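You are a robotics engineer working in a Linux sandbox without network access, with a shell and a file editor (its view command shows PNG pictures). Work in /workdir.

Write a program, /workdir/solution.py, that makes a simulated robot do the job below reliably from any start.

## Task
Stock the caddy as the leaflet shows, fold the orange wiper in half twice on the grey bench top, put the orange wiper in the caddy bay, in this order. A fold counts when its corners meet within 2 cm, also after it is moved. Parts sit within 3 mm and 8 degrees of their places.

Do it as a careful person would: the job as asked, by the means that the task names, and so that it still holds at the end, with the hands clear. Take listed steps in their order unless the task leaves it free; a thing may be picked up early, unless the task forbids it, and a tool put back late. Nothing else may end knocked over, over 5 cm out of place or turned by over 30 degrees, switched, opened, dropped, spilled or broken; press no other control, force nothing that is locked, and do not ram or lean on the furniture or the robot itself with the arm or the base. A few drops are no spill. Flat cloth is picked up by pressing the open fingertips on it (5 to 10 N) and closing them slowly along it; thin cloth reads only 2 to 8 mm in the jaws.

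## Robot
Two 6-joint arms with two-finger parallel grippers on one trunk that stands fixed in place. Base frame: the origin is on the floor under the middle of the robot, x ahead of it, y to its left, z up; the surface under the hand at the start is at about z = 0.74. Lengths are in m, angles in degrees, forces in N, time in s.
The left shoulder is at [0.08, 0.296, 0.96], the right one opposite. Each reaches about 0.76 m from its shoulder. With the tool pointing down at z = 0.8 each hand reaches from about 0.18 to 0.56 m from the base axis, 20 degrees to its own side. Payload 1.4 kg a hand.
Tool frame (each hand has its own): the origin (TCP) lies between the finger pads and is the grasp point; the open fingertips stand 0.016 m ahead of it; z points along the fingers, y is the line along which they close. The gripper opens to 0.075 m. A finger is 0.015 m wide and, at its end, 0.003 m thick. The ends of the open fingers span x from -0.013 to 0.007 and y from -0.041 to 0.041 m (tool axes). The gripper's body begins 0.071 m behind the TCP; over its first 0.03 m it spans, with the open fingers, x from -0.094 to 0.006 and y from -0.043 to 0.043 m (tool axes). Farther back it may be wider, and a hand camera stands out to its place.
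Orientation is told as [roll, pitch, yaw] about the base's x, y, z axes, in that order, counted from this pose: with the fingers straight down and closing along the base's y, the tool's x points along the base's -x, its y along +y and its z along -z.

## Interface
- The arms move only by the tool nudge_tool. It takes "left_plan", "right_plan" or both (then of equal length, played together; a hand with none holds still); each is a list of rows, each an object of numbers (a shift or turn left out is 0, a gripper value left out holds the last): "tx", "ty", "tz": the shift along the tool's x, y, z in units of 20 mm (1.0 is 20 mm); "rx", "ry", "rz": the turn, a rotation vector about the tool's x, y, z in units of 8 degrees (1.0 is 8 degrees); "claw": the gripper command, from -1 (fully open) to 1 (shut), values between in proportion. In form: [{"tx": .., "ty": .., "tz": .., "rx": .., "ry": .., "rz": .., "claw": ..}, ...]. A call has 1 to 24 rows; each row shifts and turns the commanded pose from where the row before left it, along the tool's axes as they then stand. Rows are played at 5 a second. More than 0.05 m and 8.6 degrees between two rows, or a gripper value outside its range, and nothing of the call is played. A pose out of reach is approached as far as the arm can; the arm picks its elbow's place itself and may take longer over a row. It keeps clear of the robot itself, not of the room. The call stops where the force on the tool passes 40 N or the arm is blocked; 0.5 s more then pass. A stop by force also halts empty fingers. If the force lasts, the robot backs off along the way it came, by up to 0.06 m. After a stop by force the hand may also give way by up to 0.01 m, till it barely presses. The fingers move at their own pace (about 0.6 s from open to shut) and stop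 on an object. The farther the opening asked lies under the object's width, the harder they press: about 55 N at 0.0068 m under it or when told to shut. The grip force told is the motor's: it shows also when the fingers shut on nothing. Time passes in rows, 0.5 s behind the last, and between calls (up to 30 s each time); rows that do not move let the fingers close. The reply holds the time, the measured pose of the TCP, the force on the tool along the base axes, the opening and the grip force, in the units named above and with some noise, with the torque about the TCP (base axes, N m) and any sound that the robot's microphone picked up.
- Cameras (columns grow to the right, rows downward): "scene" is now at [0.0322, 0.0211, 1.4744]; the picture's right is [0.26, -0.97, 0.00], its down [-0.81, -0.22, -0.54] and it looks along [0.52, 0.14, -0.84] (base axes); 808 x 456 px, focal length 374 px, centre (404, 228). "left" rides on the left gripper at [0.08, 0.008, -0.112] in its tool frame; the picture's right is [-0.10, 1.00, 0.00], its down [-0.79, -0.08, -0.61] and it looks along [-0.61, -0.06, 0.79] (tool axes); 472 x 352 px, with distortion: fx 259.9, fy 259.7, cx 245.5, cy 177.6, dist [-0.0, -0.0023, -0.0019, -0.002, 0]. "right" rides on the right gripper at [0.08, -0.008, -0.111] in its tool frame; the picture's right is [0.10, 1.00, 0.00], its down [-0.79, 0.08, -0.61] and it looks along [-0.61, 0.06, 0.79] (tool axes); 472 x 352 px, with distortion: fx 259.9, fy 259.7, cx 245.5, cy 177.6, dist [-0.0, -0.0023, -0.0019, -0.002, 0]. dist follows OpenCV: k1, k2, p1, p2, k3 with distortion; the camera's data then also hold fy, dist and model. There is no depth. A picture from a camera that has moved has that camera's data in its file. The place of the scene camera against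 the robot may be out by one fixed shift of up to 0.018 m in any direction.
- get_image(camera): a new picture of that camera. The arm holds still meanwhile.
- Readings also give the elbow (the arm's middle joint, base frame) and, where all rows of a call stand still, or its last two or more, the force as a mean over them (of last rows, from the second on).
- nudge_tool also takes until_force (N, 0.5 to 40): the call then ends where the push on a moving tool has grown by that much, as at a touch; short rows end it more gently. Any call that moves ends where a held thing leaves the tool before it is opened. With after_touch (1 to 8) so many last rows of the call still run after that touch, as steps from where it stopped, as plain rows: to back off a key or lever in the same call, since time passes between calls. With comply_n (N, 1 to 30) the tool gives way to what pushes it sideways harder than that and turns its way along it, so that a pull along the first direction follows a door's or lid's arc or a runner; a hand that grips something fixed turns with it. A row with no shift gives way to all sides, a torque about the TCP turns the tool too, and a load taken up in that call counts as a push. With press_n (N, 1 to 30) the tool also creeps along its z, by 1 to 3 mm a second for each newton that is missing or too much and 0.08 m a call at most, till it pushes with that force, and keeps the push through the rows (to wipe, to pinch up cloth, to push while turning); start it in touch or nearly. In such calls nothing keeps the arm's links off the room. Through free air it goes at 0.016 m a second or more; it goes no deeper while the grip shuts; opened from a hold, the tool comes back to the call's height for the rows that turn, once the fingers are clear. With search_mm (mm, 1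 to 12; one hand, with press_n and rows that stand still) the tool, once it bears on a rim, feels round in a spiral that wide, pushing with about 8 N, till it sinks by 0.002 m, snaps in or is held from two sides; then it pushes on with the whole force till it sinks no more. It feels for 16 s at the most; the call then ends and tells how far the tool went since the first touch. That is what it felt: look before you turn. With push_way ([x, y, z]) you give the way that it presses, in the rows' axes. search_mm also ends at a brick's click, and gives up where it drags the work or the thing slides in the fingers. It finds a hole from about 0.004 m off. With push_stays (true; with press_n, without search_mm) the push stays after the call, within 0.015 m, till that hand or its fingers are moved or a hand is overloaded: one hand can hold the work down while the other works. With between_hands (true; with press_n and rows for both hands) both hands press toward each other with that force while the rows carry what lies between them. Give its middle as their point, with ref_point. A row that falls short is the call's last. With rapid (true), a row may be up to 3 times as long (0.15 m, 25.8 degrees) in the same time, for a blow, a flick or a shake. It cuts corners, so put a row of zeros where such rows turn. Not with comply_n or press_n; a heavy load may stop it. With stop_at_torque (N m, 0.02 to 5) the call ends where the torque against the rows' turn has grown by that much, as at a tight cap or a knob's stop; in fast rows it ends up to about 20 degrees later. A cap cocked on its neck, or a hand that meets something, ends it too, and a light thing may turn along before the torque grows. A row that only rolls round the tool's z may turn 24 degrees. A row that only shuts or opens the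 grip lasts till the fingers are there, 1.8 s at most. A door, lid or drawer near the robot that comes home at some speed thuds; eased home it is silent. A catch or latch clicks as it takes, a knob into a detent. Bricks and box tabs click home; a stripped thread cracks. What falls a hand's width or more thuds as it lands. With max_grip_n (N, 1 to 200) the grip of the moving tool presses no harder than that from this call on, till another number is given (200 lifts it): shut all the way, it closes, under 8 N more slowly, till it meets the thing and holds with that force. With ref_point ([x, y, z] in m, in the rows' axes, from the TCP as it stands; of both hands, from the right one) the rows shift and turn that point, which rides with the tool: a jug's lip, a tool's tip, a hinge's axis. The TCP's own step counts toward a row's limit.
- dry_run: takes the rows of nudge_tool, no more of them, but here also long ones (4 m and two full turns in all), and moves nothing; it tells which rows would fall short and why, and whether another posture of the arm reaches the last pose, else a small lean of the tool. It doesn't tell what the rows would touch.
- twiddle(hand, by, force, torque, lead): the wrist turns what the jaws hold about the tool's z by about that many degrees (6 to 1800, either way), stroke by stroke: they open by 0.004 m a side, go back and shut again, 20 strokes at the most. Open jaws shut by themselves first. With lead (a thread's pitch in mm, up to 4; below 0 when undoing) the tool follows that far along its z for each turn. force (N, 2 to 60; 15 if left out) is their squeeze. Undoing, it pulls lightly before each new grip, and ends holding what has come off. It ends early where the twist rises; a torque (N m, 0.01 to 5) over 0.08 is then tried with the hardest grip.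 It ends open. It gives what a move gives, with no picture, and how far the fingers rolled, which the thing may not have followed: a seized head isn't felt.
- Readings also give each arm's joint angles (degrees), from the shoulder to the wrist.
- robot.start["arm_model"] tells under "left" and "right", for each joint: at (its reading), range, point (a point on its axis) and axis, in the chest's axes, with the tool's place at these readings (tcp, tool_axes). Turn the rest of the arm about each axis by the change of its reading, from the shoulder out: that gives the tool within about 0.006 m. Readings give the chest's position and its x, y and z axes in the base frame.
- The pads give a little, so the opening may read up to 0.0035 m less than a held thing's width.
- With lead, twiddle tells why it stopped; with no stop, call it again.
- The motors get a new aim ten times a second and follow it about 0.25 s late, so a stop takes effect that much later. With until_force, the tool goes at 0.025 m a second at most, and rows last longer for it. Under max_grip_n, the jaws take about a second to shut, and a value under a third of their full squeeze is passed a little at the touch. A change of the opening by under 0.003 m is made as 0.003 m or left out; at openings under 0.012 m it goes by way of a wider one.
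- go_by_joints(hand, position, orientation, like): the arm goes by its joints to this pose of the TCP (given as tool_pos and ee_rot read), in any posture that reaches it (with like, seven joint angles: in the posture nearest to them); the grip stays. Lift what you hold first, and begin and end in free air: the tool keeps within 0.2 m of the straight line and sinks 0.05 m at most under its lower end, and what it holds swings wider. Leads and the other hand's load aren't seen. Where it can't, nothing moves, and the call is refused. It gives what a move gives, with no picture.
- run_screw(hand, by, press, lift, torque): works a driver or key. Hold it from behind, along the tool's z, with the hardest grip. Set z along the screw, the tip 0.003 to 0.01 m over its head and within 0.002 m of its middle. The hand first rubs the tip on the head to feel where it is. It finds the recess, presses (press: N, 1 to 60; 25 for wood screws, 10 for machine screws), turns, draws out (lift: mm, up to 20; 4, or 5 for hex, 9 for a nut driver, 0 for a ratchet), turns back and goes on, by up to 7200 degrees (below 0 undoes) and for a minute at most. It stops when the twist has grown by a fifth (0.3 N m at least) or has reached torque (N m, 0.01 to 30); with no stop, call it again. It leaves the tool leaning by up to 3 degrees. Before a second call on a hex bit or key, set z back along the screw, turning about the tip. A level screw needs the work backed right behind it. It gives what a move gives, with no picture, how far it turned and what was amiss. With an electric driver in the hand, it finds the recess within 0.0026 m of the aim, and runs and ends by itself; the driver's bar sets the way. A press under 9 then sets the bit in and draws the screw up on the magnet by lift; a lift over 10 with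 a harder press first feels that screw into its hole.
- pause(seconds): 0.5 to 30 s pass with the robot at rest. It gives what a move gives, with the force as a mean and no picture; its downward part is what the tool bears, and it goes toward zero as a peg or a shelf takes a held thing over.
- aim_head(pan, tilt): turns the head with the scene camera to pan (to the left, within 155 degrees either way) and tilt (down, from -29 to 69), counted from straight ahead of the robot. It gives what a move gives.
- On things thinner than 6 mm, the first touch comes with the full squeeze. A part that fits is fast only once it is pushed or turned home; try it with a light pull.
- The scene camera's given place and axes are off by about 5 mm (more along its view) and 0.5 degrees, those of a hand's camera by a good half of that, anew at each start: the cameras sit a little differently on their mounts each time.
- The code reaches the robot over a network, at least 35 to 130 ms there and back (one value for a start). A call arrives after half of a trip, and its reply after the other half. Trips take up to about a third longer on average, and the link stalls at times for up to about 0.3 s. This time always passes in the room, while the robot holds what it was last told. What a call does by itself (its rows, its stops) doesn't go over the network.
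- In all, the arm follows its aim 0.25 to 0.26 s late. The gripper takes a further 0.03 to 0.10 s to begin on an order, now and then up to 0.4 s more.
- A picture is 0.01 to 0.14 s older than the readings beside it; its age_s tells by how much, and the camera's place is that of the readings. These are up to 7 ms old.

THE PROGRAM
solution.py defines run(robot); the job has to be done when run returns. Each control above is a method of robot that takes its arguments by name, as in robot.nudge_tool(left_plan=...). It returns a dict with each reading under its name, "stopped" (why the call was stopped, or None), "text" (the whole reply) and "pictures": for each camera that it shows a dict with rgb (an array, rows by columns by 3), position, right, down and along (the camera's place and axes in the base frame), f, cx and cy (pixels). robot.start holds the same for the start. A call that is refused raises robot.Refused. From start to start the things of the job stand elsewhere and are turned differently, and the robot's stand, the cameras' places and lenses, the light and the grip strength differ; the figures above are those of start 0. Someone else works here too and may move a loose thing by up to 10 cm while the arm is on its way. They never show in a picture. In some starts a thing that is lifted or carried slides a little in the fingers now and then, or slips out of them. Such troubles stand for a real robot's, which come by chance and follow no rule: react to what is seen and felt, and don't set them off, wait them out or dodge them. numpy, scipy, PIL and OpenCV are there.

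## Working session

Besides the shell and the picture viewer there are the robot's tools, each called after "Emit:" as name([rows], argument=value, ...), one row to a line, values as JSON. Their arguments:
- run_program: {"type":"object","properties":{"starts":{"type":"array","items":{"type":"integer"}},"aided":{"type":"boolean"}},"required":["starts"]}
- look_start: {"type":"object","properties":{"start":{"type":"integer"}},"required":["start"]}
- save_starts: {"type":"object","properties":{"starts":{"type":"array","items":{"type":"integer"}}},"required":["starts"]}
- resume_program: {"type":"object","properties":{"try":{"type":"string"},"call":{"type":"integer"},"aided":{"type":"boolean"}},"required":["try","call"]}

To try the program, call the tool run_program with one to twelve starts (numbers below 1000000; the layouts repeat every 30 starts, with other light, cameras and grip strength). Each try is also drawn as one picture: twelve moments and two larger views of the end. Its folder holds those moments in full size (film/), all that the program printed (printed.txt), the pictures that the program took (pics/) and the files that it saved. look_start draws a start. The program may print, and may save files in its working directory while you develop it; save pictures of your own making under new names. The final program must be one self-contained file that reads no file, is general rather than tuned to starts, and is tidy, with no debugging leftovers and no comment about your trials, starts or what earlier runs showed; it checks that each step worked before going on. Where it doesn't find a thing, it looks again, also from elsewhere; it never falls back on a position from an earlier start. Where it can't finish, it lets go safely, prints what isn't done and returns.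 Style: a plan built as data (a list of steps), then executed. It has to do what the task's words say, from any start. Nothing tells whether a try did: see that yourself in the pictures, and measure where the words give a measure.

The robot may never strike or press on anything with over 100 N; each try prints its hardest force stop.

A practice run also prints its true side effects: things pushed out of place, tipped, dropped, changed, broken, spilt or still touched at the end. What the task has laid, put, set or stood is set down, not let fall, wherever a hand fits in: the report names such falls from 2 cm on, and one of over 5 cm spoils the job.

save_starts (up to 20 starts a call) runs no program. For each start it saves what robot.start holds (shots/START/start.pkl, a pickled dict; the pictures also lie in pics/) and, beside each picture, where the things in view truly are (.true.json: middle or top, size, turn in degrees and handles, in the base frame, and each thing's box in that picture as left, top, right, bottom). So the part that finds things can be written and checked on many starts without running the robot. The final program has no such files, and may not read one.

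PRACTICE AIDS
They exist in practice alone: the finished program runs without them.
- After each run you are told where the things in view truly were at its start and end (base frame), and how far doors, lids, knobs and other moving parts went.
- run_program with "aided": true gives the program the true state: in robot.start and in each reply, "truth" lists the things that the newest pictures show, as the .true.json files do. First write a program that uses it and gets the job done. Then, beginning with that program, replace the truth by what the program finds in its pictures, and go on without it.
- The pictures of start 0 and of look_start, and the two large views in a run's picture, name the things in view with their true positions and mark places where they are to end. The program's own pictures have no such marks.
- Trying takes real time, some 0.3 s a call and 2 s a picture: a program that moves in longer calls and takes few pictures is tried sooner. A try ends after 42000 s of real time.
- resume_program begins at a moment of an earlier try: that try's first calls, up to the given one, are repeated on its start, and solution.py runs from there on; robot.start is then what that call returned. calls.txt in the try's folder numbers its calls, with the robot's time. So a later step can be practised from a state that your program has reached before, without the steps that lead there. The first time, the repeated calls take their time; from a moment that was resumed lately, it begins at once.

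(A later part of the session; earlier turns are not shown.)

View /workdir/view/v.png

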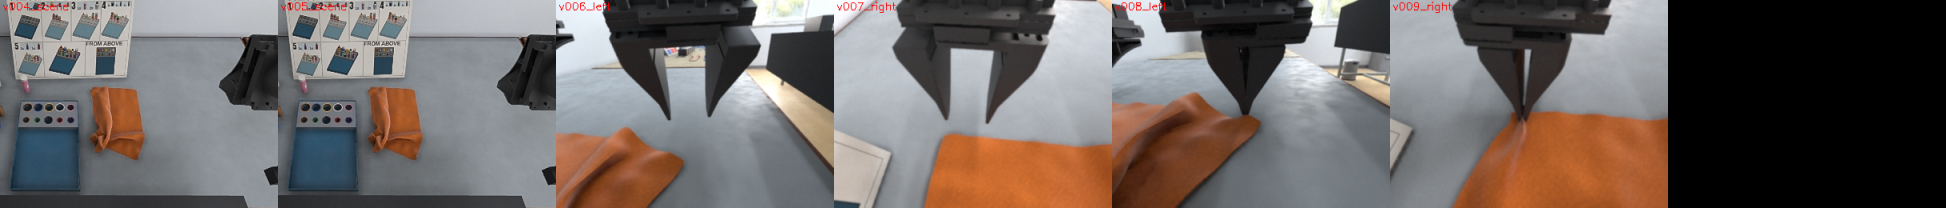

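```bash
cd /workdir/dev; cat > c19.py <<'E'
def run(robot):
    global PINCH_OPENING
    rig,caddy=dev_setup(robot,park=False); rig.look('scene'); room=dev_room(caddy); room.parts={}
    for op,inset,v,pl in ((.028,.020,.009,1),(.028,.016,.009,1),(.028,.020,.012,1),(.022,.026,.009,0),(.028,.032,.009,0),(.028,.020,.009,1),(.028,.024,.009,1),(.016,.020,.009,0)):
        PINCH_OPENING=op; Hold.pose.__defaults__=(op,)
        c=mine(_D.truth['orange wiper']['own_corners']); P={'left':at_height(c[1],WIPER_Z),'right':at_height(c[2],WIPER_Z)}
        hem=Hem(P,level(180)); pins={}
        for h in SIDE:
            w=hem.along(h); pin=P[h]+w*inset+hem.inward*v; pins[h]=[Pinch(pin-w*op/2,w,w*op/2,pl)]
        holds=choose_holds(room,pins); dbg('TRIAL',op,inset,v,pl,np.round(c[1:3],3).tolist())
        if _D.n<2: hover_over(rig,room,holds,0.03)
        else: rig.move({h:[shifted(k.pose(),0.025*UP)] for h,k in holds.items()},opening=op)
        try: got=close_on(rig,holds)
        except Trouble as e: dbg(e,[a.opening for a in rig.arms.values()]); got=holds
        rig.shift(dict.fromkeys(SIDE,0.04*UP)); W('up')
        open_on(rig,got); rig.look('right')
    W('end')
E
python3 build.py c19.py 25
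```

```text
(no output)
```

Emit:
resume_program(try="025_start25", call=95, aided=true)

```text
start 25: the program ran to its end; ended at 326 s after 146 calls; force stops 0; side effects: press wiper is still touched; picture: runs/047_start25/film.png
truly, at the start (base frame, m): oil bottle middle [0.507, 0.265, 0.784], turned -85.0 degrees; spirit bottle middle [0.41, 0.229, 0.778], turned -69.0 degrees; grease pot middle [0.462, 0.385, 0.764], turned 4.0 degrees; polish bottle middle [0.58, 0.252, 0.774], turned -128.0 degrees; swab tube middle [0.555, 0.142, 0.78], turned 46.0 degrees; brass brush middle [0.453, 0.217, 0.781], turned -90.0 degrees; go gauge middle [0.301, 0.254, 0.773], turned -85.0 degrees; loupe middle [0.197, 0.29, 0.761], turned 62.0 degrees; no-go gauge middle [0.254, 0.328, 0.773], turned -67.0 degrees; bristle brush middle [0.225, 0.215, 0.781], turned -93.0 degrees; orange wiper middle [0.373, -0.197, 0.763], its own corners [[0.375, -0.222, 0.741], [0.304, -0.263, 0.741], [0.411, -0.177, 0.748], [0.425, -0.092, 0.741]], 23% lying open; grey bench top top [0.498, -0.16, 0.74], turned -90.0 degrees; caddy bay top [0.298, 0.055, 0.744], turned -90.0 degrees; care caddy middle [0.348, 0.055, 0.752], turned -90.0 degrees; leaflet middle [0.707, -0.02, 0.873], turned -88.0 degrees
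truly, at the end (base frame, m): oil bottle middle [0.507, 0.265, 0.784], turned -85.0 degrees; grease pot middle [0.462, 0.385, 0.764], turned 4.0 degrees; polish bottle middle [0.58, 0.252, 0.774], turned -128.0 degrees; swab tube middle [0.555, 0.142, 0.78], turned 46.0 degrees; bristle brush middle [0.225, 0.215, 0.781], turned -93.0 degrees; orange wiper middle [0.439, -0.229, 0.743], its own corners [[0.282, -0.095, 0.744], [0.554, -0.091, 0.75], [0.578, -0.313, 0.772], [0.312, -0.386, 0.741]], 91% lying open; grey bench top top [0.498, -0.16, 0.74], turned -90.0 degrees; caddy bay top [0.298, 0.055, 0.744], turned -90.0 degrees; leaflet middle [0.707, -0.02, 0.873], turned -88.0 degrees; care caddy middle [0.348, 0.055, 0.752], turned -90.0 degrees
```

```bash
cd /workdir/dev; R=$(ls ../runs | tail -1); X='chosen\|touch\|wiper placed' ./L.sh $R 7 0.8 4 | sed 's/wiper \([a-z]*\) \[\[[^]]*\], \(\[[^]]*\], \[[^]]*\]\).*/\1 \2/; s/^\[c[^]]*\]//' | awk '/TRIAL/{print ""} {printf "%s |",$0}' | sed "s/slid {'left': (([^)]*), /o /g; s/), 'right': (([^)]*),//g"; python3 crop.py $R $(python3 -c "print(','.join(str(1+7*t+k) for t in range(8) for k in (0,1,4,6)))") 1.05 8
```

```text
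 TRIAL 0.028 0.02 0.009 1 [[0.525, -0.072, 0.743], [0.549, -0.362, 0.741]] | o 0.0016 0.0)} | slid [0.518, -0.092, 0.741], [0.541, -0.347, 0.74] | the fingers did not catch the wiper [0.0016, 0.0] | up [0.516, -0.091, 0.8], [0.55, -0.355, 0.741] | o 0.0281 0.0284)} | slid [0.518, -0.086, 0.741], [0.551, -0.37, 0.741] |
 TRIAL 0.028 0.016 0.009 1 [[0.52, -0.086, 0.741], [0.551, -0.367, 0.741]] | o 0.0016 0.0014)} | slid [0.522, -0.099, 0.741], [0.543, -0.355, 0.751] | up [0.523, -0.099, 0.805], [0.542, -0.355, 0.811] | o 0.0275 0.0275)} | slid [0.522, -0.097, 0.741], [0.555, -0.37, 0.752] |
 TRIAL 0.028 0.02 0.012 1 [[0.525, -0.094, 0.741], [0.556, -0.37, 0.75]] | o 0.0019 0.0016)} | slid [0.518, -0.104, 0.764], [0.553, -0.358, 0.756] | up [0.518, -0.104, 0.826], [0.554, -0.359, 0.818] | o 0.0281 0.0284)} | slid [0.531, -0.09, 0.743], [0.562, -0.369, 0.743] |
 TRIAL 0.022 0.026 0.009 0 [[0.534, -0.086, 0.741], [0.562, -0.369, 0.742]] | o 0.0 0.0)} | slid [0.534, -0.094, 0.741], [0.561, -0.366, 0.741] | the fingers did not catch the wiper [0.0, 0.0] | up [0.535, -0.087, 0.741], [0.562, -0.368, 0.741] | o 0.0216 0.0219)} | slid [0.533, -0.077, 0.741], [0.562, -0.369, 0.741] |
 TRIAL 0.028 0.032 0.009 0 [[0.538, -0.079, 0.741], [0.568, -0.368, 0.741]] | o 0.0019 0.0014)} | slid [0.534, -0.097, 0.741], [0.563, -0.344, 0.74] | up [0.534, -0.105, 0.797], [0.564, -0.344, 0.804] | o 0.0281 0.0281)} | slid [0.532, -0.081, 0.74], [0.569, -0.34, 0.741] |
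 TRIAL 0.028 0.02 0.009 1 [[0.543, -0.081, 0.741], [0.574, -0.343, 0.741]] | o 0.0016 0.0019)} | slid [0.536, -0.1, 0.743], [0.572, -0.33, 0.742] | up [0.535, -0.098, 0.802], [0.573, -0.331, 0.804] | o 0.0281 0.0278)} | slid [0.543, -0.09, 0.75], [0.576, -0.328, 0.741] |
 TRIAL 0.028 0.024 0.009 1 [[0.545, -0.087, 0.749], [0.577, -0.329, 0.741]] | o 0.0019 0.0027)} | slid [0.551, -0.109, 0.754], [0.576, -0.31, 0.741] | up [0.549, -0.107, 0.81], [0.575, -0.311, 0.803] | o 0.0284 0.0278)} | slid [0.553, -0.096, 0.751], [0.578, -0.313, 0.75] | Traceback (most recent call last): |  File "solution.py", line 1814, in run |    try: _run(Rec(robot)) |         ~~~~^^^^^^^^^^^^ |  File "solution.py", line 1803, in run |
    holds=choose_holds(room,pins); dbg('TRIAL',op,inset,v,pl,np.round(c[1:3],3).tolist()) |  File "solution.py", line 1503, in choose_holds |    raise Trouble("the hands cannot take the wiper where it lies") |<run_path>.Trouble: the hands cannot take the wiper where it lies | |Traceback (most recent call last):
  File "/workdir/dev/crop.py", line 5, in <module>
    v=load_view(glob.glob(f'../runs/{run}/v{int(n):03d}_*.pkl')[0]); im=v.rgb[::-1,::-1] if v.cam!='scene' else v.rgb
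                ~~~~~~~~~~~~~~~~~~~~~~~~~~~~~~~~~~~~~~~~~~~~~~~^^^
IndexError: list index out of range
```

View /workdir/view/v.png

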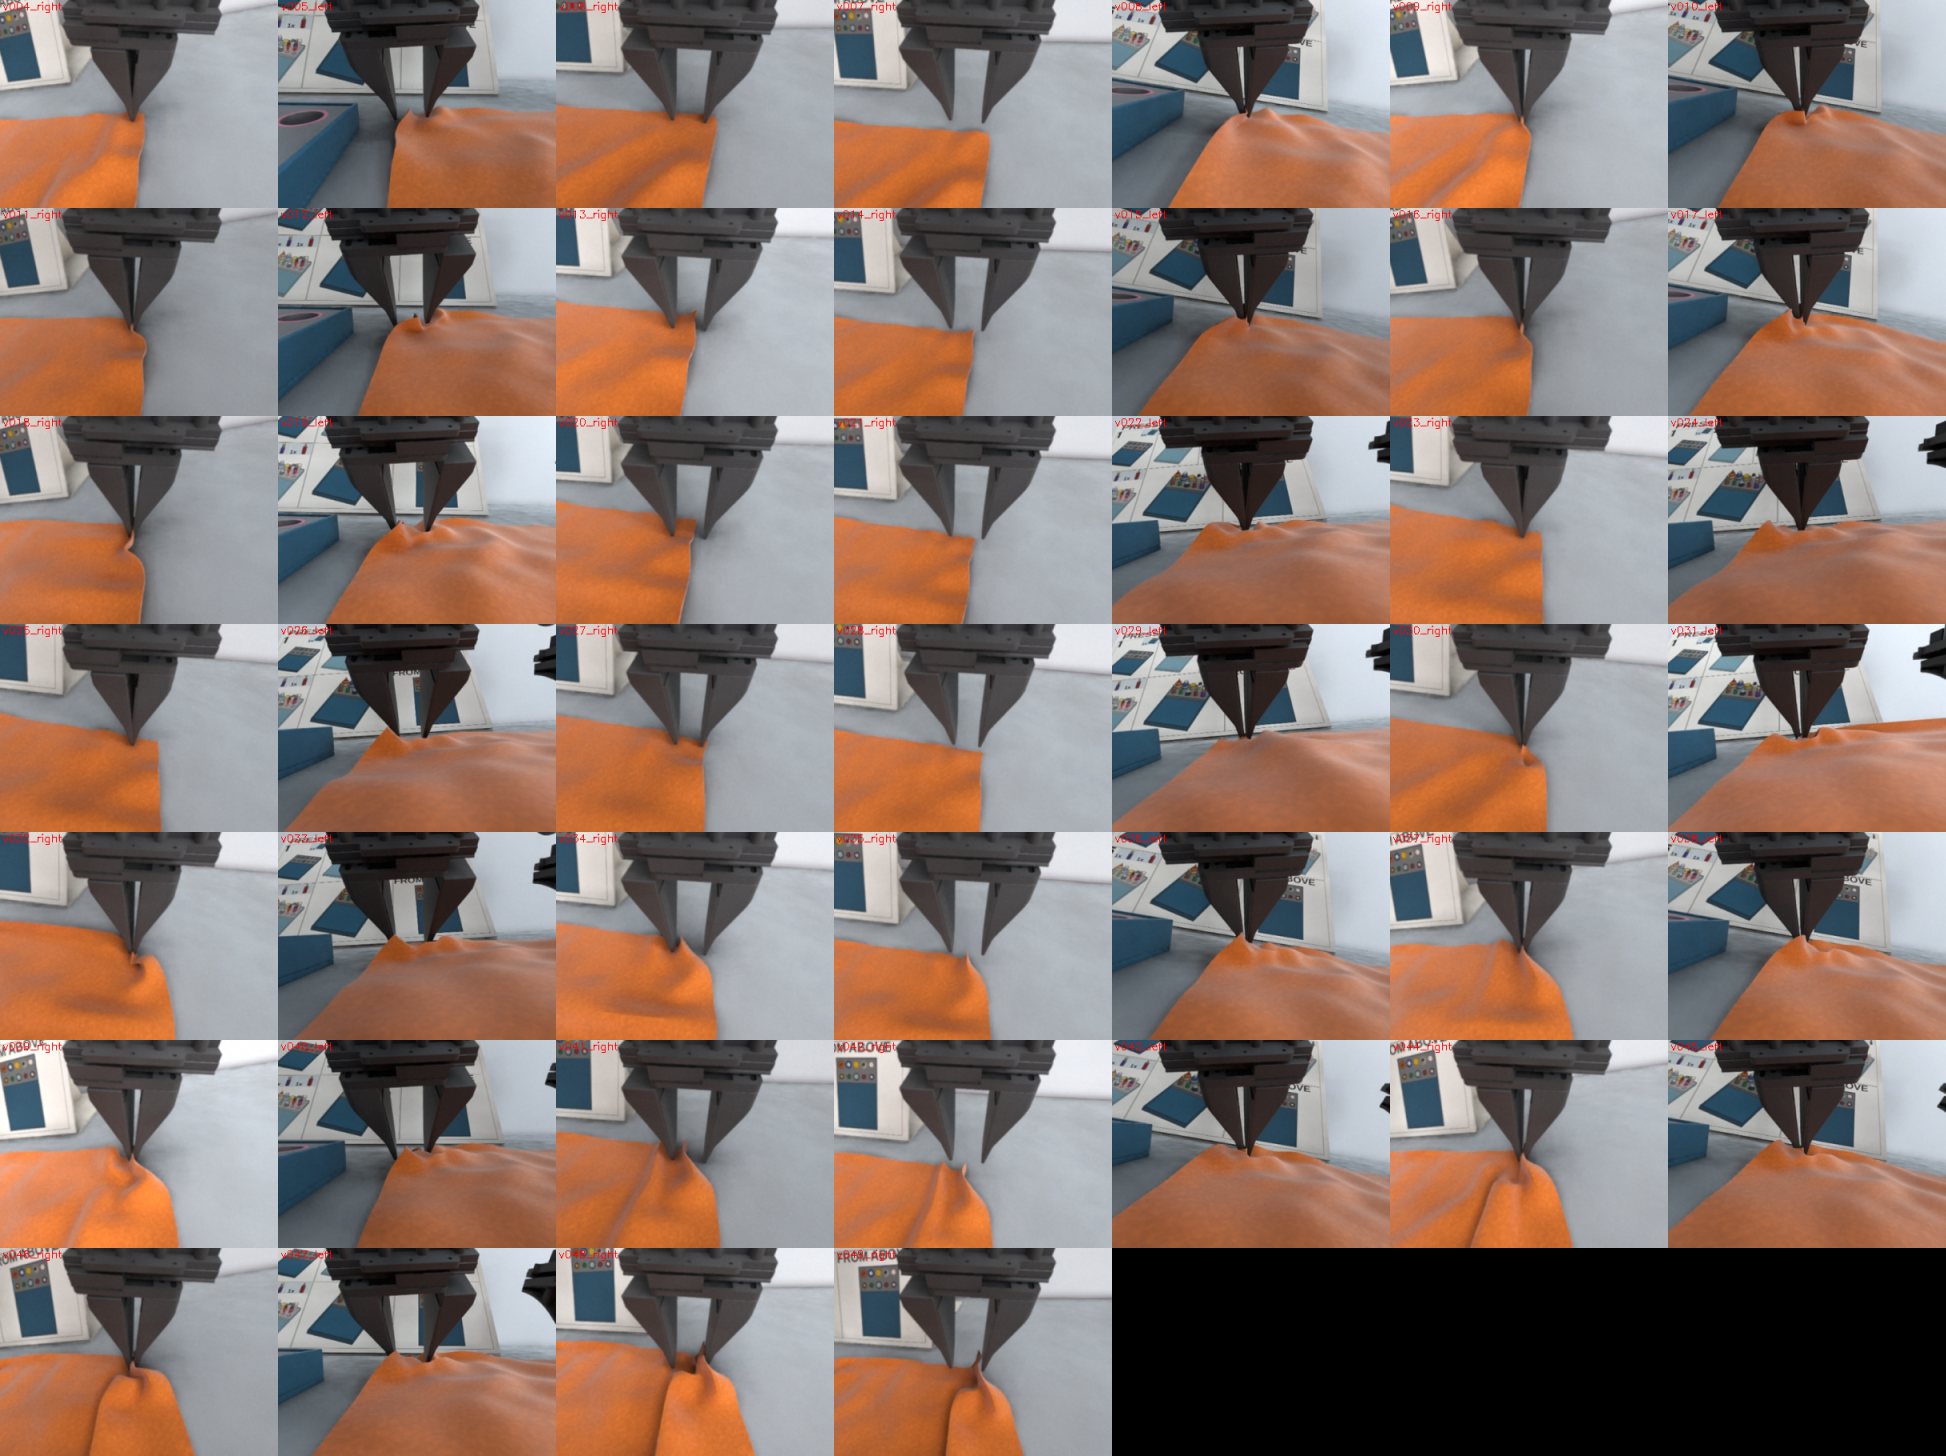

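```bash
cd /workdir/dev
python3 - <<'E'
f='src/62_handling.py'; s=open(f).read()
a=s.index("def touch_down"); b=s.index("def lead_wiper")
s=s[:a]+'''def touch_down(rig, poses, weights):
    """Bring fingertips straight down until they press with their weights; returns how far off they are."""
    rig.settle({hand: shifted(pose, 0.009 * UP) for hand, pose in poses.items()}, within=0.002, step=0.02)
    rig.press({hand: [shifted(pose, z * UP) for z in (0.006, 0.003, 0.001, 0, 0)] for hand, pose in poses.items()},
              {hand: [-share * weights[hand] * UP for share in (0, 0, 0, 0.5, 1)] for hand in poses})
    misses = {hand: tips(rig)[hand] - tip_of(pose) for hand, pose in poses.items()}
    dbg('touch', {hand: (np.round(1e3 * misses[hand], 1), rig.arms[hand].force) for hand in poses})  #dbg
    return {hand: np.clip(miss, (-0.01, -0.01, -0.004), (0.01, 0.01, 0.03)) for hand, miss in misses.items()}


def lift_off(rig, weights, height=0.025):
    """Take the weights off the fingertips before they rise, so that they do not skid."""
    rises = (0, 0, 0, 0.002, 0.005, 0.01, height)
    rig.press({hand: [shifted(rig.arms[hand].pose, rise * UP) for rise in rises] for hand in weights},
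              {hand: [-share * weight * UP for share in (0.6, 0.3, 0, 0, 0, 0, 0)] for hand, weight in weights.items()})


def close_on(rig, holds):
    """Press the fingertips on the cloth and close them along it; returns the holds as they came about."""
    weights = {hand: 4.0 if hold.pinch.plies else 7.0 for hand, hold in holds.items()}
    misses = touch_down(rig, {hand: hold.pose() for hand, hold in holds.items()}, weights)
    [rig.look(hand) for hand in holds]  #dbg
    for _ in range(3):
        first = max(rig.arms[hand].opening for hand in holds)
        openings = np.linspace(first, 0, int(first / 0.0035) + 2)[1:]
        drags = np.minimum(0.55, 30 * openings) / (PINCH_OPENING / 2)
        ways = {hand: [shifted(hold.pose(each), misses[hand]) for each in openings] for hand, hold in holds.items()}
        forces = {hand: [weights[hand] * (drag * hold.pinch.draw - UP) for drag in drags] for hand, hold in holds.items()}
        if not rig.press(ways, forces, dict.fromkeys(holds, openings), rest=2):
            break
    [rig.look(hand) for hand in holds]; dbg('closed', [rig.arms[hand].opening for hand in holds]); W('closed')  #dbg
    rig.shift(dict.fromkeys(holds, 0.025 * UP), step=0.013)
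    if min(rig.arms[hand].opening for hand in holds) < 0.001:
        raise Trouble("the fingers did not catch the wiper")
    return {hand: hold.moved(pose_of(at_height(misses[hand], 0))) for hand, hold in holds.items()}


def iron_out(rig, hand, way, stroke=0.04):
    """Open the jaws of a hand that rests on the cloth and smooth the freed edge outward with the inner finger."""
    openings = np.r_[0.004, 0.008, 0.014, np.full(7, 0.02)]
    runs = np.r_[0, 0, 0, np.linspace(0, stroke, 7)] + openings / 2
    pose = rig.arms[hand].pose
    rises = -(pose[:3, 1] @ way) * pose[2, 1] * -openings / 2
    rig.press({hand: [shifted(pose, way * run + UP * rise) for run, rise in zip(runs, rises)]},
              {hand: [-LIGHT_TOUCH * UP] * len(runs)}, {hand: openings})
    dbg('ironed', hand, np.round(1e3 * (tips(rig)[hand] - tip_of(pose)), 1), rig.arms[hand].force); rig.look(hand); W('ironed')  #dbg
    lift_off(rig, {hand: LIGHT_TOUCH})


def set_down(rig, holds):
    """Set a held hem down; in turn one hand pins it while the other lets go and irons its corner flat."""
    poses = {hand: hold.pose(0) for hand, hold in holds.items()}
    touch_down(rig, poses, {"left": PIN_WEIGHT, "right": LIGHT_TOUCH})
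    [rig.look(hand) for hand in holds]; W('placed')  #dbg
    iron_out(rig, "right", -holds["right"].pinch.way)
    rig.move({"right": [shifted(poses["right"], 0.012 * UP)]}, opening=0.0)
    touch_down(rig, {"right": poses["right"]}, {"right": PIN_WEIGHT})
    iron_out(rig, "left", -holds["left"].pinch.way)
    lift_off(rig, {"right": PIN_WEIGHT})
    [rig.look(hand) for hand in holds]  #dbg


'''+s[b:]
s=s.replace("PLY = 0.002\n","PLY = 0.002\nLIGHT_TOUCH, PIN_WEIGHT = 0.5, 7.0\n")
s=s.replace("    rises = -(pose[:3, 1] @ way) * pose[2, 1] * -openings / 2\n","    rises = (pose[:3, 1] @ way) * pose[2, 1] * openings / 2\n")
open(f,'w').write(s)
f='src/66_folding.py'; s=open(f).read()
a=s.index("@dataclass\nclass Hem"); b=s.index("def take_hem")
s=s[:a]+'''@dataclass
class Hem:
    """An edge of the wiper: for each hand a corner, and there the ways along the edge and into the cloth."""

    corners: dict
    ways: dict

    @classmethod
    def straight(cls, corners, inward):
        along = unit(at_height(corners["right"] - corners["left"], 0))
        inward = unit(inward - along * (inward @ along))
        return cls(corners, {hand: np.array([along * side, inward]) for hand, side in SIDE.items()})

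    @property
    def inward(self):
        return unit(sum(ways[1] for ways in self.ways.values()))

    def onto(self, hem, hand):
        """The motion that takes one of this hem's corners onto that of another hem."""
        turn = heading_of(hem.ways[hand][1]) - heading_of(self.ways[hand][1])
        return taking(self.corners[hand], turn, hem.corners[hand])

    def pleats(self, hand):
        """Pinches of the top ply as close in a corner as both fingertips find room."""
        ways, pinches = self.ways[hand], []
        for turn in range(-90, 90, 15):
            way = level(turn)[:2]
            draw = np.abs(way) * PINCH_OPENING / 2
            place = 0.006 + draw + 0.004 * np.abs(way[::-1])
            pinches.append(Pinch(self.corners[hand] + place @ ways, way @ ways, draw @ ways))
        return pinches

    def clips(self, hand, plies):
        """Pinches that take the side edge next to a corner."""
        pin = self.corners[hand] + CLIP_PIN @ self.ways[hand]
        ways = {turn: level(turn)[:2] @ self.ways[hand] for turn in range(-20, 21, 10)}
        return [Pinch(pin - way * PINCH_OPENING / 2, way, way * PINCH_OPENING / 2, plies, (turn / 12) ** 2)
                for turn, way in ways.items()]

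    def seen_in(self, views, within):
        """The hem with those corners that pictures show, and the hands whose corners these are."""
        corners, ways, shown = dict(self.corners), dict(self.ways), []
        for hand, expected in self.ways.items():
            seen = corners_seen(views, corners[hand], expected.sum(0), within)
            if seen:
                turn = heading_of(sum(unit(corner.ways.sum(0)) for corner in seen)) - heading_of(expected.sum(0))
                corners[hand] = np.median([corner.point for corner in seen], 0)
                ways[hand] = carry(turn_about_z(turn), expected)
                shown.append(hand)
        dbg('hem', corners, shown)  #dbg
        return Hem(corners, ways), shown

    def target_in(self, views, within):
        """The hem as pictures show it, straight and of its usual length; a hidden corner goes by the other."""
        seen, shown = self.seen_in(views, within)
        if not shown:
            raise Trouble("the corners to fold onto are not seen")
        along = unit(seen.corners["right"] - seen.corners["left"]) if shown[1:] else seen.ways[shown[0]][0] * SIDE[shown[0]]
        half = along * np.linalg.norm(self.corners["right"] - self.corners["left"]) / 2
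        middle = np.mean([seen.corners[hand] + SIDE[hand] * half for hand in shown], 0)
        return Hem.straight({hand: middle - side * half for hand, side in SIDE.items()}, self.inward)


@dataclass
class HeldHem:
    """A hem as it lay when the hands took it, and their holds."""

    hem: Hem
    holds: dict

    def holds_at(self, room, goal, by=np.zeros(3)):
        """The holds that set the hem down on a goal."""
        return choose_holds(room, {hand: [hold.pinch.moved(pose_of(by) @ self.hem.onto(goal, hand))]
                                   for hand, hold in self.holds.items()})

    def track(self, goal, stations):
        """Fingertip places that take the corners through stations of a fold onto a goal."""
        tracks = {}
        for hand, hold in self.holds.items():
            aside, inset = self.hem.ways[hand] @ (hold.pinch.place + hold.pinch.draw - self.hem.corners[hand])
            tracks[hand] = [goal.corners[hand] + (aside, HALF_SIDE - ahead) @ goal.ways[hand] + up * UP
                            + inset * unit(max(0.1 - up, 0) * goal.inward - max(up - 0.03, 0) * UP) for ahead, up in stations]
        return tracks


'''+s[b:]
a=s.index("def take_hem"); b=s.index("def folding_place")
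s=s[:a]+'''def take_hem(rig, room, hem, plies, goal):
    """Take a hem at both corners in a way that lets the hands set it down on a goal."""
    holds = choose_holds(room, {hand: hem.clips(hand, plies) for hand in SIDE}, {hand: hem.onto(goal, hand) for hand in SIDE})
    hover_over(rig, room, holds, 0.05)
    seen, shown = hem.seen_in([rig.look(camera) for camera in ("scene", *SIDE)], 0.02)
    if len(shown) < 2:
        raise Trouble("a corner of the wiper is not where it was")
    return HeldHem(seen, close_on(rig, {hand: hold.moved(pose_of(seen.corners[hand] - hem.corners[hand]))
                                        for hand, hold in holds.items()}))


def fold_in_half(rig, room, hem, plies, goal):
    """Lift the cloth by a hem, draw its lower half onto the bench up to a goal and lay the hem on it."""
    held = take_hem(rig, room, hem, plies, goal)
    axes = {hand: hold.pose(0)[:3, :3] for hand, hold in held.holds_at(room, goal).items()}
    raise_wiper(rig, room, {hand: track[0] for hand, track in held.track(goal, [HANGING]).items()}, axes)
    rig.look('scene'); W('hanging')  #dbg
    lead_wiper(rig, room, held.track(goal, DRAWING), axes)
    views = [rig.look(camera) for camera in ("scene", *SIDE)]
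    W('top')  #dbg
    goal = goal.target_in(views, 0.06)
    lead_wiper(rig, room, held.track(goal, TURNING), axes)
    goal = goal.target_in(views + [rig.look(camera) for camera in ("scene", *SIDE)], 0.02)
    holds = held.holds_at(room, goal, plies * PLY * UP)
    lead_wiper(rig, room, held.track(goal, LANDING), {hand: hold.pose(0)[:3, :3] for hand, hold in holds.items()}, step=0.015)
    set_down(rig, holds)
    park(rig, room)
    return goal


'''+s[b:]
s=s.replace('return Hem({"left": near,','return Hem.straight({"left": near,').replace("return Hem(corners, -level(heading))","return Hem.straight(corners, -level(heading))")
s=s.replace("HALF_SIDE = 0.146\n","HALF_SIDE = 0.146\nCLIP_PIN = np.array([0.023, 0.013])\n")
open(f,'w').write(s)
f='src/62_handling.py'; s=open(f).read()
s=s.replace("def choose_holds(room, pinches, motion=None):","def choose_holds(room, pinches, motions=None):").replace("With a motion, only pinches count that the hand can also undo after it.","With motions, only pinches count that a hand can also undo after its motion.")
s=s.replace("later = holds if motion is None else holds_for(room, hand, holds[0].pinch.moved(motion))","later = holds_for(room, hand, holds[0].pinch.moved(motions[hand])) if motions else holds")
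open(f,'w').write(s)
f='src/60_wiper.py'; s=open(f).read()
s=s.replace("@ unit(inward) > 0.9]","@ unit(inward) > 0.8]")
open(f,'w').write(s)
E
sed -i 's/Hem.seen_in=lambda s,\*a:s/Hem.seen_in=lambda s,*a:(s,list(SIDE))/; s/fold_in_half(rig,room,g,0,g)/fold_in_half(rig,room,g,1,g)/; s/8 if cx>.49 else 0/0/' f4.py; sed -i "s/\['leaflet'\]\['middle'\]/['leaflet']['centre']/" dbg.py
sed -i "s/fold_in_half(rig,room,g.seen_in(\[rig.look('scene')\],0.07),0,g)/fold_in_half(rig,room,g.seen_in([rig.look('scene')],0.07)[0],1,g)/" c18.py
python3 build.py c18.py 25; python3 f4.py | sed 's/np.float64//g;s/array//g' | uniq
```

```text
---- 0.348 0.055
chosen [((3.9), -90, 35, ([ 0.305, -0.253])), ((19.1), 70, 45, ([ 0.5859, -0.2592]))]
track left 9 1083.7
chosen [((3.9), -90, 35, ([ 0.305, -0.253])), ((19.1), 70, 45, ([ 0.5859, -0.2592]))]
rows 168 worst spare,clear,gap [-0.      0.0014  0.0091]
chosen [((1.0), 0, 0, ([ 0.313, -0.126])), ((0.0), 0, 0, ([ 0.313, -0.261]))]
rows 150 worst spare,clear,gap [0.0152 0.011  0.0278]
---- 0.498 0.055
TROUBLE the hands cannot take the wiper where it lies
rows 0 worst spare,clear,gap [9, 9, 9]
chosen [((0.9), 0, 5, ([ 0.351, -0.126])), ((0.0), 0, 0, ([ 0.351, -0.261]))]
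chosen [((1.1), 0, 10, ([ 0.351, -0.126])), ((0.0), 0, 0, ([ 0.351, -0.261]))]
rows 152 worst spare,clear,gap [0.0135 0.032  0.0276]
---- 0.448 0.205
chosen [((0.4), -90, 15, ([ 0.305, -0.103])), ((11.2), 70, 40, ([ 0.5859, -0.1092]))]
rows 153 worst spare,clear,gap [-0.      0.024   0.0047]
chosen [((0.4), 0, 0, ([0.313, 0.024])), ((0.2), 0, 0, ([ 0.313, -0.111]))]
rows 140 worst spare,clear,gap [0.014  0.0304 0.0276]
```

```bash
cd /workdir/dev; ls; wc -l src/*.py; cat src/66_folding.py
```

```text
L.sh
build.py
c1.py
c10.py
c11.py
c12.py
c12lib.py
c13.py
c14.py
c14lib.py
c15.py
c16.py
c17.py
c18.py
c19.py
c2.py
c3.py
c4.py
c5.py
c6.py
c7.py
c8.py
c8lib.py
c9.py
cal.pkl
calcache.pkl
crop.py
cu.py
dbg.py
e1.py
e2.py
e3.py
e4.py
e5.py
e6.py
explore.py
f1.py
f2.py
f3.py
f4.py
fit1.py
fit2.py
fit3.py
fit4.py
fit5.py
geo0.py
hand0.py
k1.py
k2.py
k3.py
k4.py
k5.py
keepD.pkl
kin.py
lib.py
mock.py
mont.py
mv.py
old_arm.py
old_fold1.py
old_fold2.py
old_handling.py
old_wiper.py
old_wiper2.py
old_wiper3.py
p1.py
p1fit.py
parts0.py
parts1.py
src
t1.py
t2.py
tips0.py
trk.py
tu.py
  107 src/00_head.py
  297 src/10_arm.py
  115 src/20_view.py
  131 src/25_things.py
  280 src/30_deck.py
  201 src/35_parts.py
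  165 src/40_room.py
  110 src/60_wiper.py
  215 src/62_handling.py
  138 src/66_folding.py
 1759 total
# ---------------------------------------------------------------- folding the wiper

HALF_SIDE = 0.146
CLIP_PIN = np.array([0.023, 0.013])
# Where a held corner passes: how far ahead of the crease, and how high.
HANGING = 0.22, 0.315
DRAWING = (0.19, 0.295), (0.15, 0.275), (0.10, 0.25), (0.04, 0.22), (-0.015, 0.20)
TURNING = (-0.02, 0.165), (-0.016, 0.135), (0.02, 0.115), (0.06, 0.085), (0.10, 0.05)
LANDING = (0.125, 0.03), (HALF_SIDE, 0.014)


@dataclass
class Hem:
    """An edge of the wiper: for each hand a corner, and there the ways along the edge and into the cloth."""

    corners: dict
    ways: dict

    @classmethod
    def straight(cls, corners, inward):
        along = unit(at_height(corners["right"] - corners["left"], 0))
        inward = unit(inward - along * (inward @ along))
        return cls(corners, {hand: np.array([along * side, inward]) for hand, side in SIDE.items()})

    @property
    def inward(self):
        return unit(sum(ways[1] for ways in self.ways.values()))

    def onto(self, hem, hand):
        """The motion that takes one of this hem's corners onto that of another hem."""
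        turn = heading_of(hem.ways[hand][1]) - heading_of(self.ways[hand][1])
        return taking(self.corners[hand], turn, hem.corners[hand])

    def pleats(self, hand):
        """Pinches of the top ply as close in a corner as both fingertips find room."""
        ways, pinches = self.ways[hand], []
        for turn in range(-90, 90, 15):
            way = level(turn)[:2]
            draw = np.abs(way) * PINCH_OPENING / 2
            place = 0.006 + draw + 0.004 * np.abs(way[::-1])
            pinches.append(Pinch(self.corners[hand] + place @ ways, way @ ways, draw @ ways))
        return pinches

    def clips(self, hand, plies):
        """Pinches that take the side edge next to a corner."""
        pin = self.corners[hand] + CLIP_PIN @ self.ways[hand]
        ways = {turn: level(turn)[:2] @ self.ways[hand] for turn in range(-20, 21, 10)}
        return [Pinch(pin - way * PINCH_OPENING / 2, way, way * PINCH_OPENING / 2, plies, (turn / 12) ** 2)
                for turn, way in ways.items()]

    def seen_in(self, views, within):
        """The hem with those corners that pictures show, and the hands whose corners these are."""
        corners, ways, shown = dict(self.corners), dict(self.ways), []
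        for hand, expected in self.ways.items():
            seen = corners_seen(views, corners[hand], expected.sum(0), within)
            if seen:
                turn = heading_of(sum(unit(corner.ways.sum(0)) for corner in seen)) - heading_of(expected.sum(0))
                corners[hand] = np.median([corner.point for corner in seen], 0)
                ways[hand] = carry(turn_about_z(turn), expected)
                shown.append(hand)
        dbg('hem', corners, shown)  #dbg
        return Hem(corners, ways), shown

    def target_in(self, views, within):
        """The hem as pictures show it, straight and of its usual length; a hidden corner goes by the other."""
        seen, shown = self.seen_in(views, within)
        if not shown:
            raise Trouble("the corners to fold onto are not seen")
        along = unit(seen.corners["right"] - seen.corners["left"]) if shown[1:] else seen.ways[shown[0]][0] * SIDE[shown[0]]
        half = along * np.linalg.norm(self.corners["right"] - self.corners["left"]) / 2
        middle = np.mean([seen.corners[hand] + SIDE[hand] * half for hand in shown], 0)
        return Hem.straight({hand: middle - side * half for hand, side in SIDE.items()}, self.inward)


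@dataclass
class HeldHem:
    """A hem as it lay when the hands took it, and their holds."""

    hem: Hem
    holds: dict

    def holds_at(self, room, goal, by=np.zeros(3)):
        """The holds that set the hem down on a goal."""
        return choose_holds(room, {hand: [hold.pinch.moved(pose_of(by) @ self.hem.onto(goal, hand))]
                                   for hand, hold in self.holds.items()})

    def track(self, goal, stations):
        """Fingertip places that take the corners through stations of a fold onto a goal."""
        tracks = {}
        for hand, hold in self.holds.items():
            aside, inset = self.hem.ways[hand] @ (hold.pinch.place + hold.pinch.draw - self.hem.corners[hand])
            tracks[hand] = [goal.corners[hand] + (aside, HALF_SIDE - ahead) @ goal.ways[hand] + up * UP
                            + inset * unit(max(0.1 - up, 0) * goal.inward - max(up - 0.03, 0) * UP) for ahead, up in stations]
        return tracks


def take_hem(rig, room, hem, plies, goal):
    """Take a hem at both corners in a way that lets the hands set it down on a goal."""
    holds = choose_holds(room, {hand: hem.clips(hand, plies) for hand in SIDE}, {hand: hem.onto(goal, hand) for hand in SIDE})
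    hover_over(rig, room, holds, 0.05)
    seen, shown = hem.seen_in([rig.look(camera) for camera in ("scene", *SIDE)], 0.02)
    if len(shown) < 2:
        raise Trouble("a corner of the wiper is not where it was")
    return HeldHem(seen, close_on(rig, {hand: hold.moved(pose_of(seen.corners[hand] - hem.corners[hand]))
                                        for hand, hold in holds.items()}))


def fold_in_half(rig, room, hem, plies, goal):
    """Lift the cloth by a hem, draw its lower half onto the bench up to a goal and lay the hem on it."""
    held = take_hem(rig, room, hem, plies, goal)
    axes = {hand: hold.pose(0)[:3, :3] for hand, hold in held.holds_at(room, goal).items()}
    raise_wiper(rig, room, {hand: track[0] for hand, track in held.track(goal, [HANGING]).items()}, axes)
    rig.look('scene'); W('hanging')  #dbg
    lead_wiper(rig, room, held.track(goal, DRAWING), axes)
    views = [rig.look(camera) for camera in ("scene", *SIDE)]
    W('top')  #dbg
    goal = goal.target_in(views, 0.06)
    lead_wiper(rig, room, held.track(goal, TURNING), axes)
    goal = goal.target_in(views + [rig.look(camera) for camera in ("scene", *SIDE)], 0.02)
    holds = held.holds_at(room, goal, plies * PLY * UP)
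    lead_wiper(rig, room, held.track(goal, LANDING), {hand: hold.pose(0)[:3, :3] for hand, hold in holds.items()}, step=0.015)
    set_down(rig, holds)
    park(rig, room)
    return goal


def folding_place(room):
    """Where the hems of the first fold are to meet: beside the caddy, in reach of both hands."""
    near = np.array([max(room.front + 0.03, 0.30), room.caddy[1, 3] - CADDY_HALF[0] - 0.025 - HALF_SIDE, WIPER_Z])
    return Hem.straight({"left": near, "right": near + 2 * HALF_SIDE * level(0)}, level(90))


def hem_toward(outline, heading, left):
    """The side of a four-cornered outline that faces a heading; left is +1 or -1, the left hand's side of that."""
    corners = {hand: outline.corner_near(outline.farthest(heading + 45 * left * side)).point for hand, side in SIDE.items()}
    return Hem.straight(corners, -level(heading))
```

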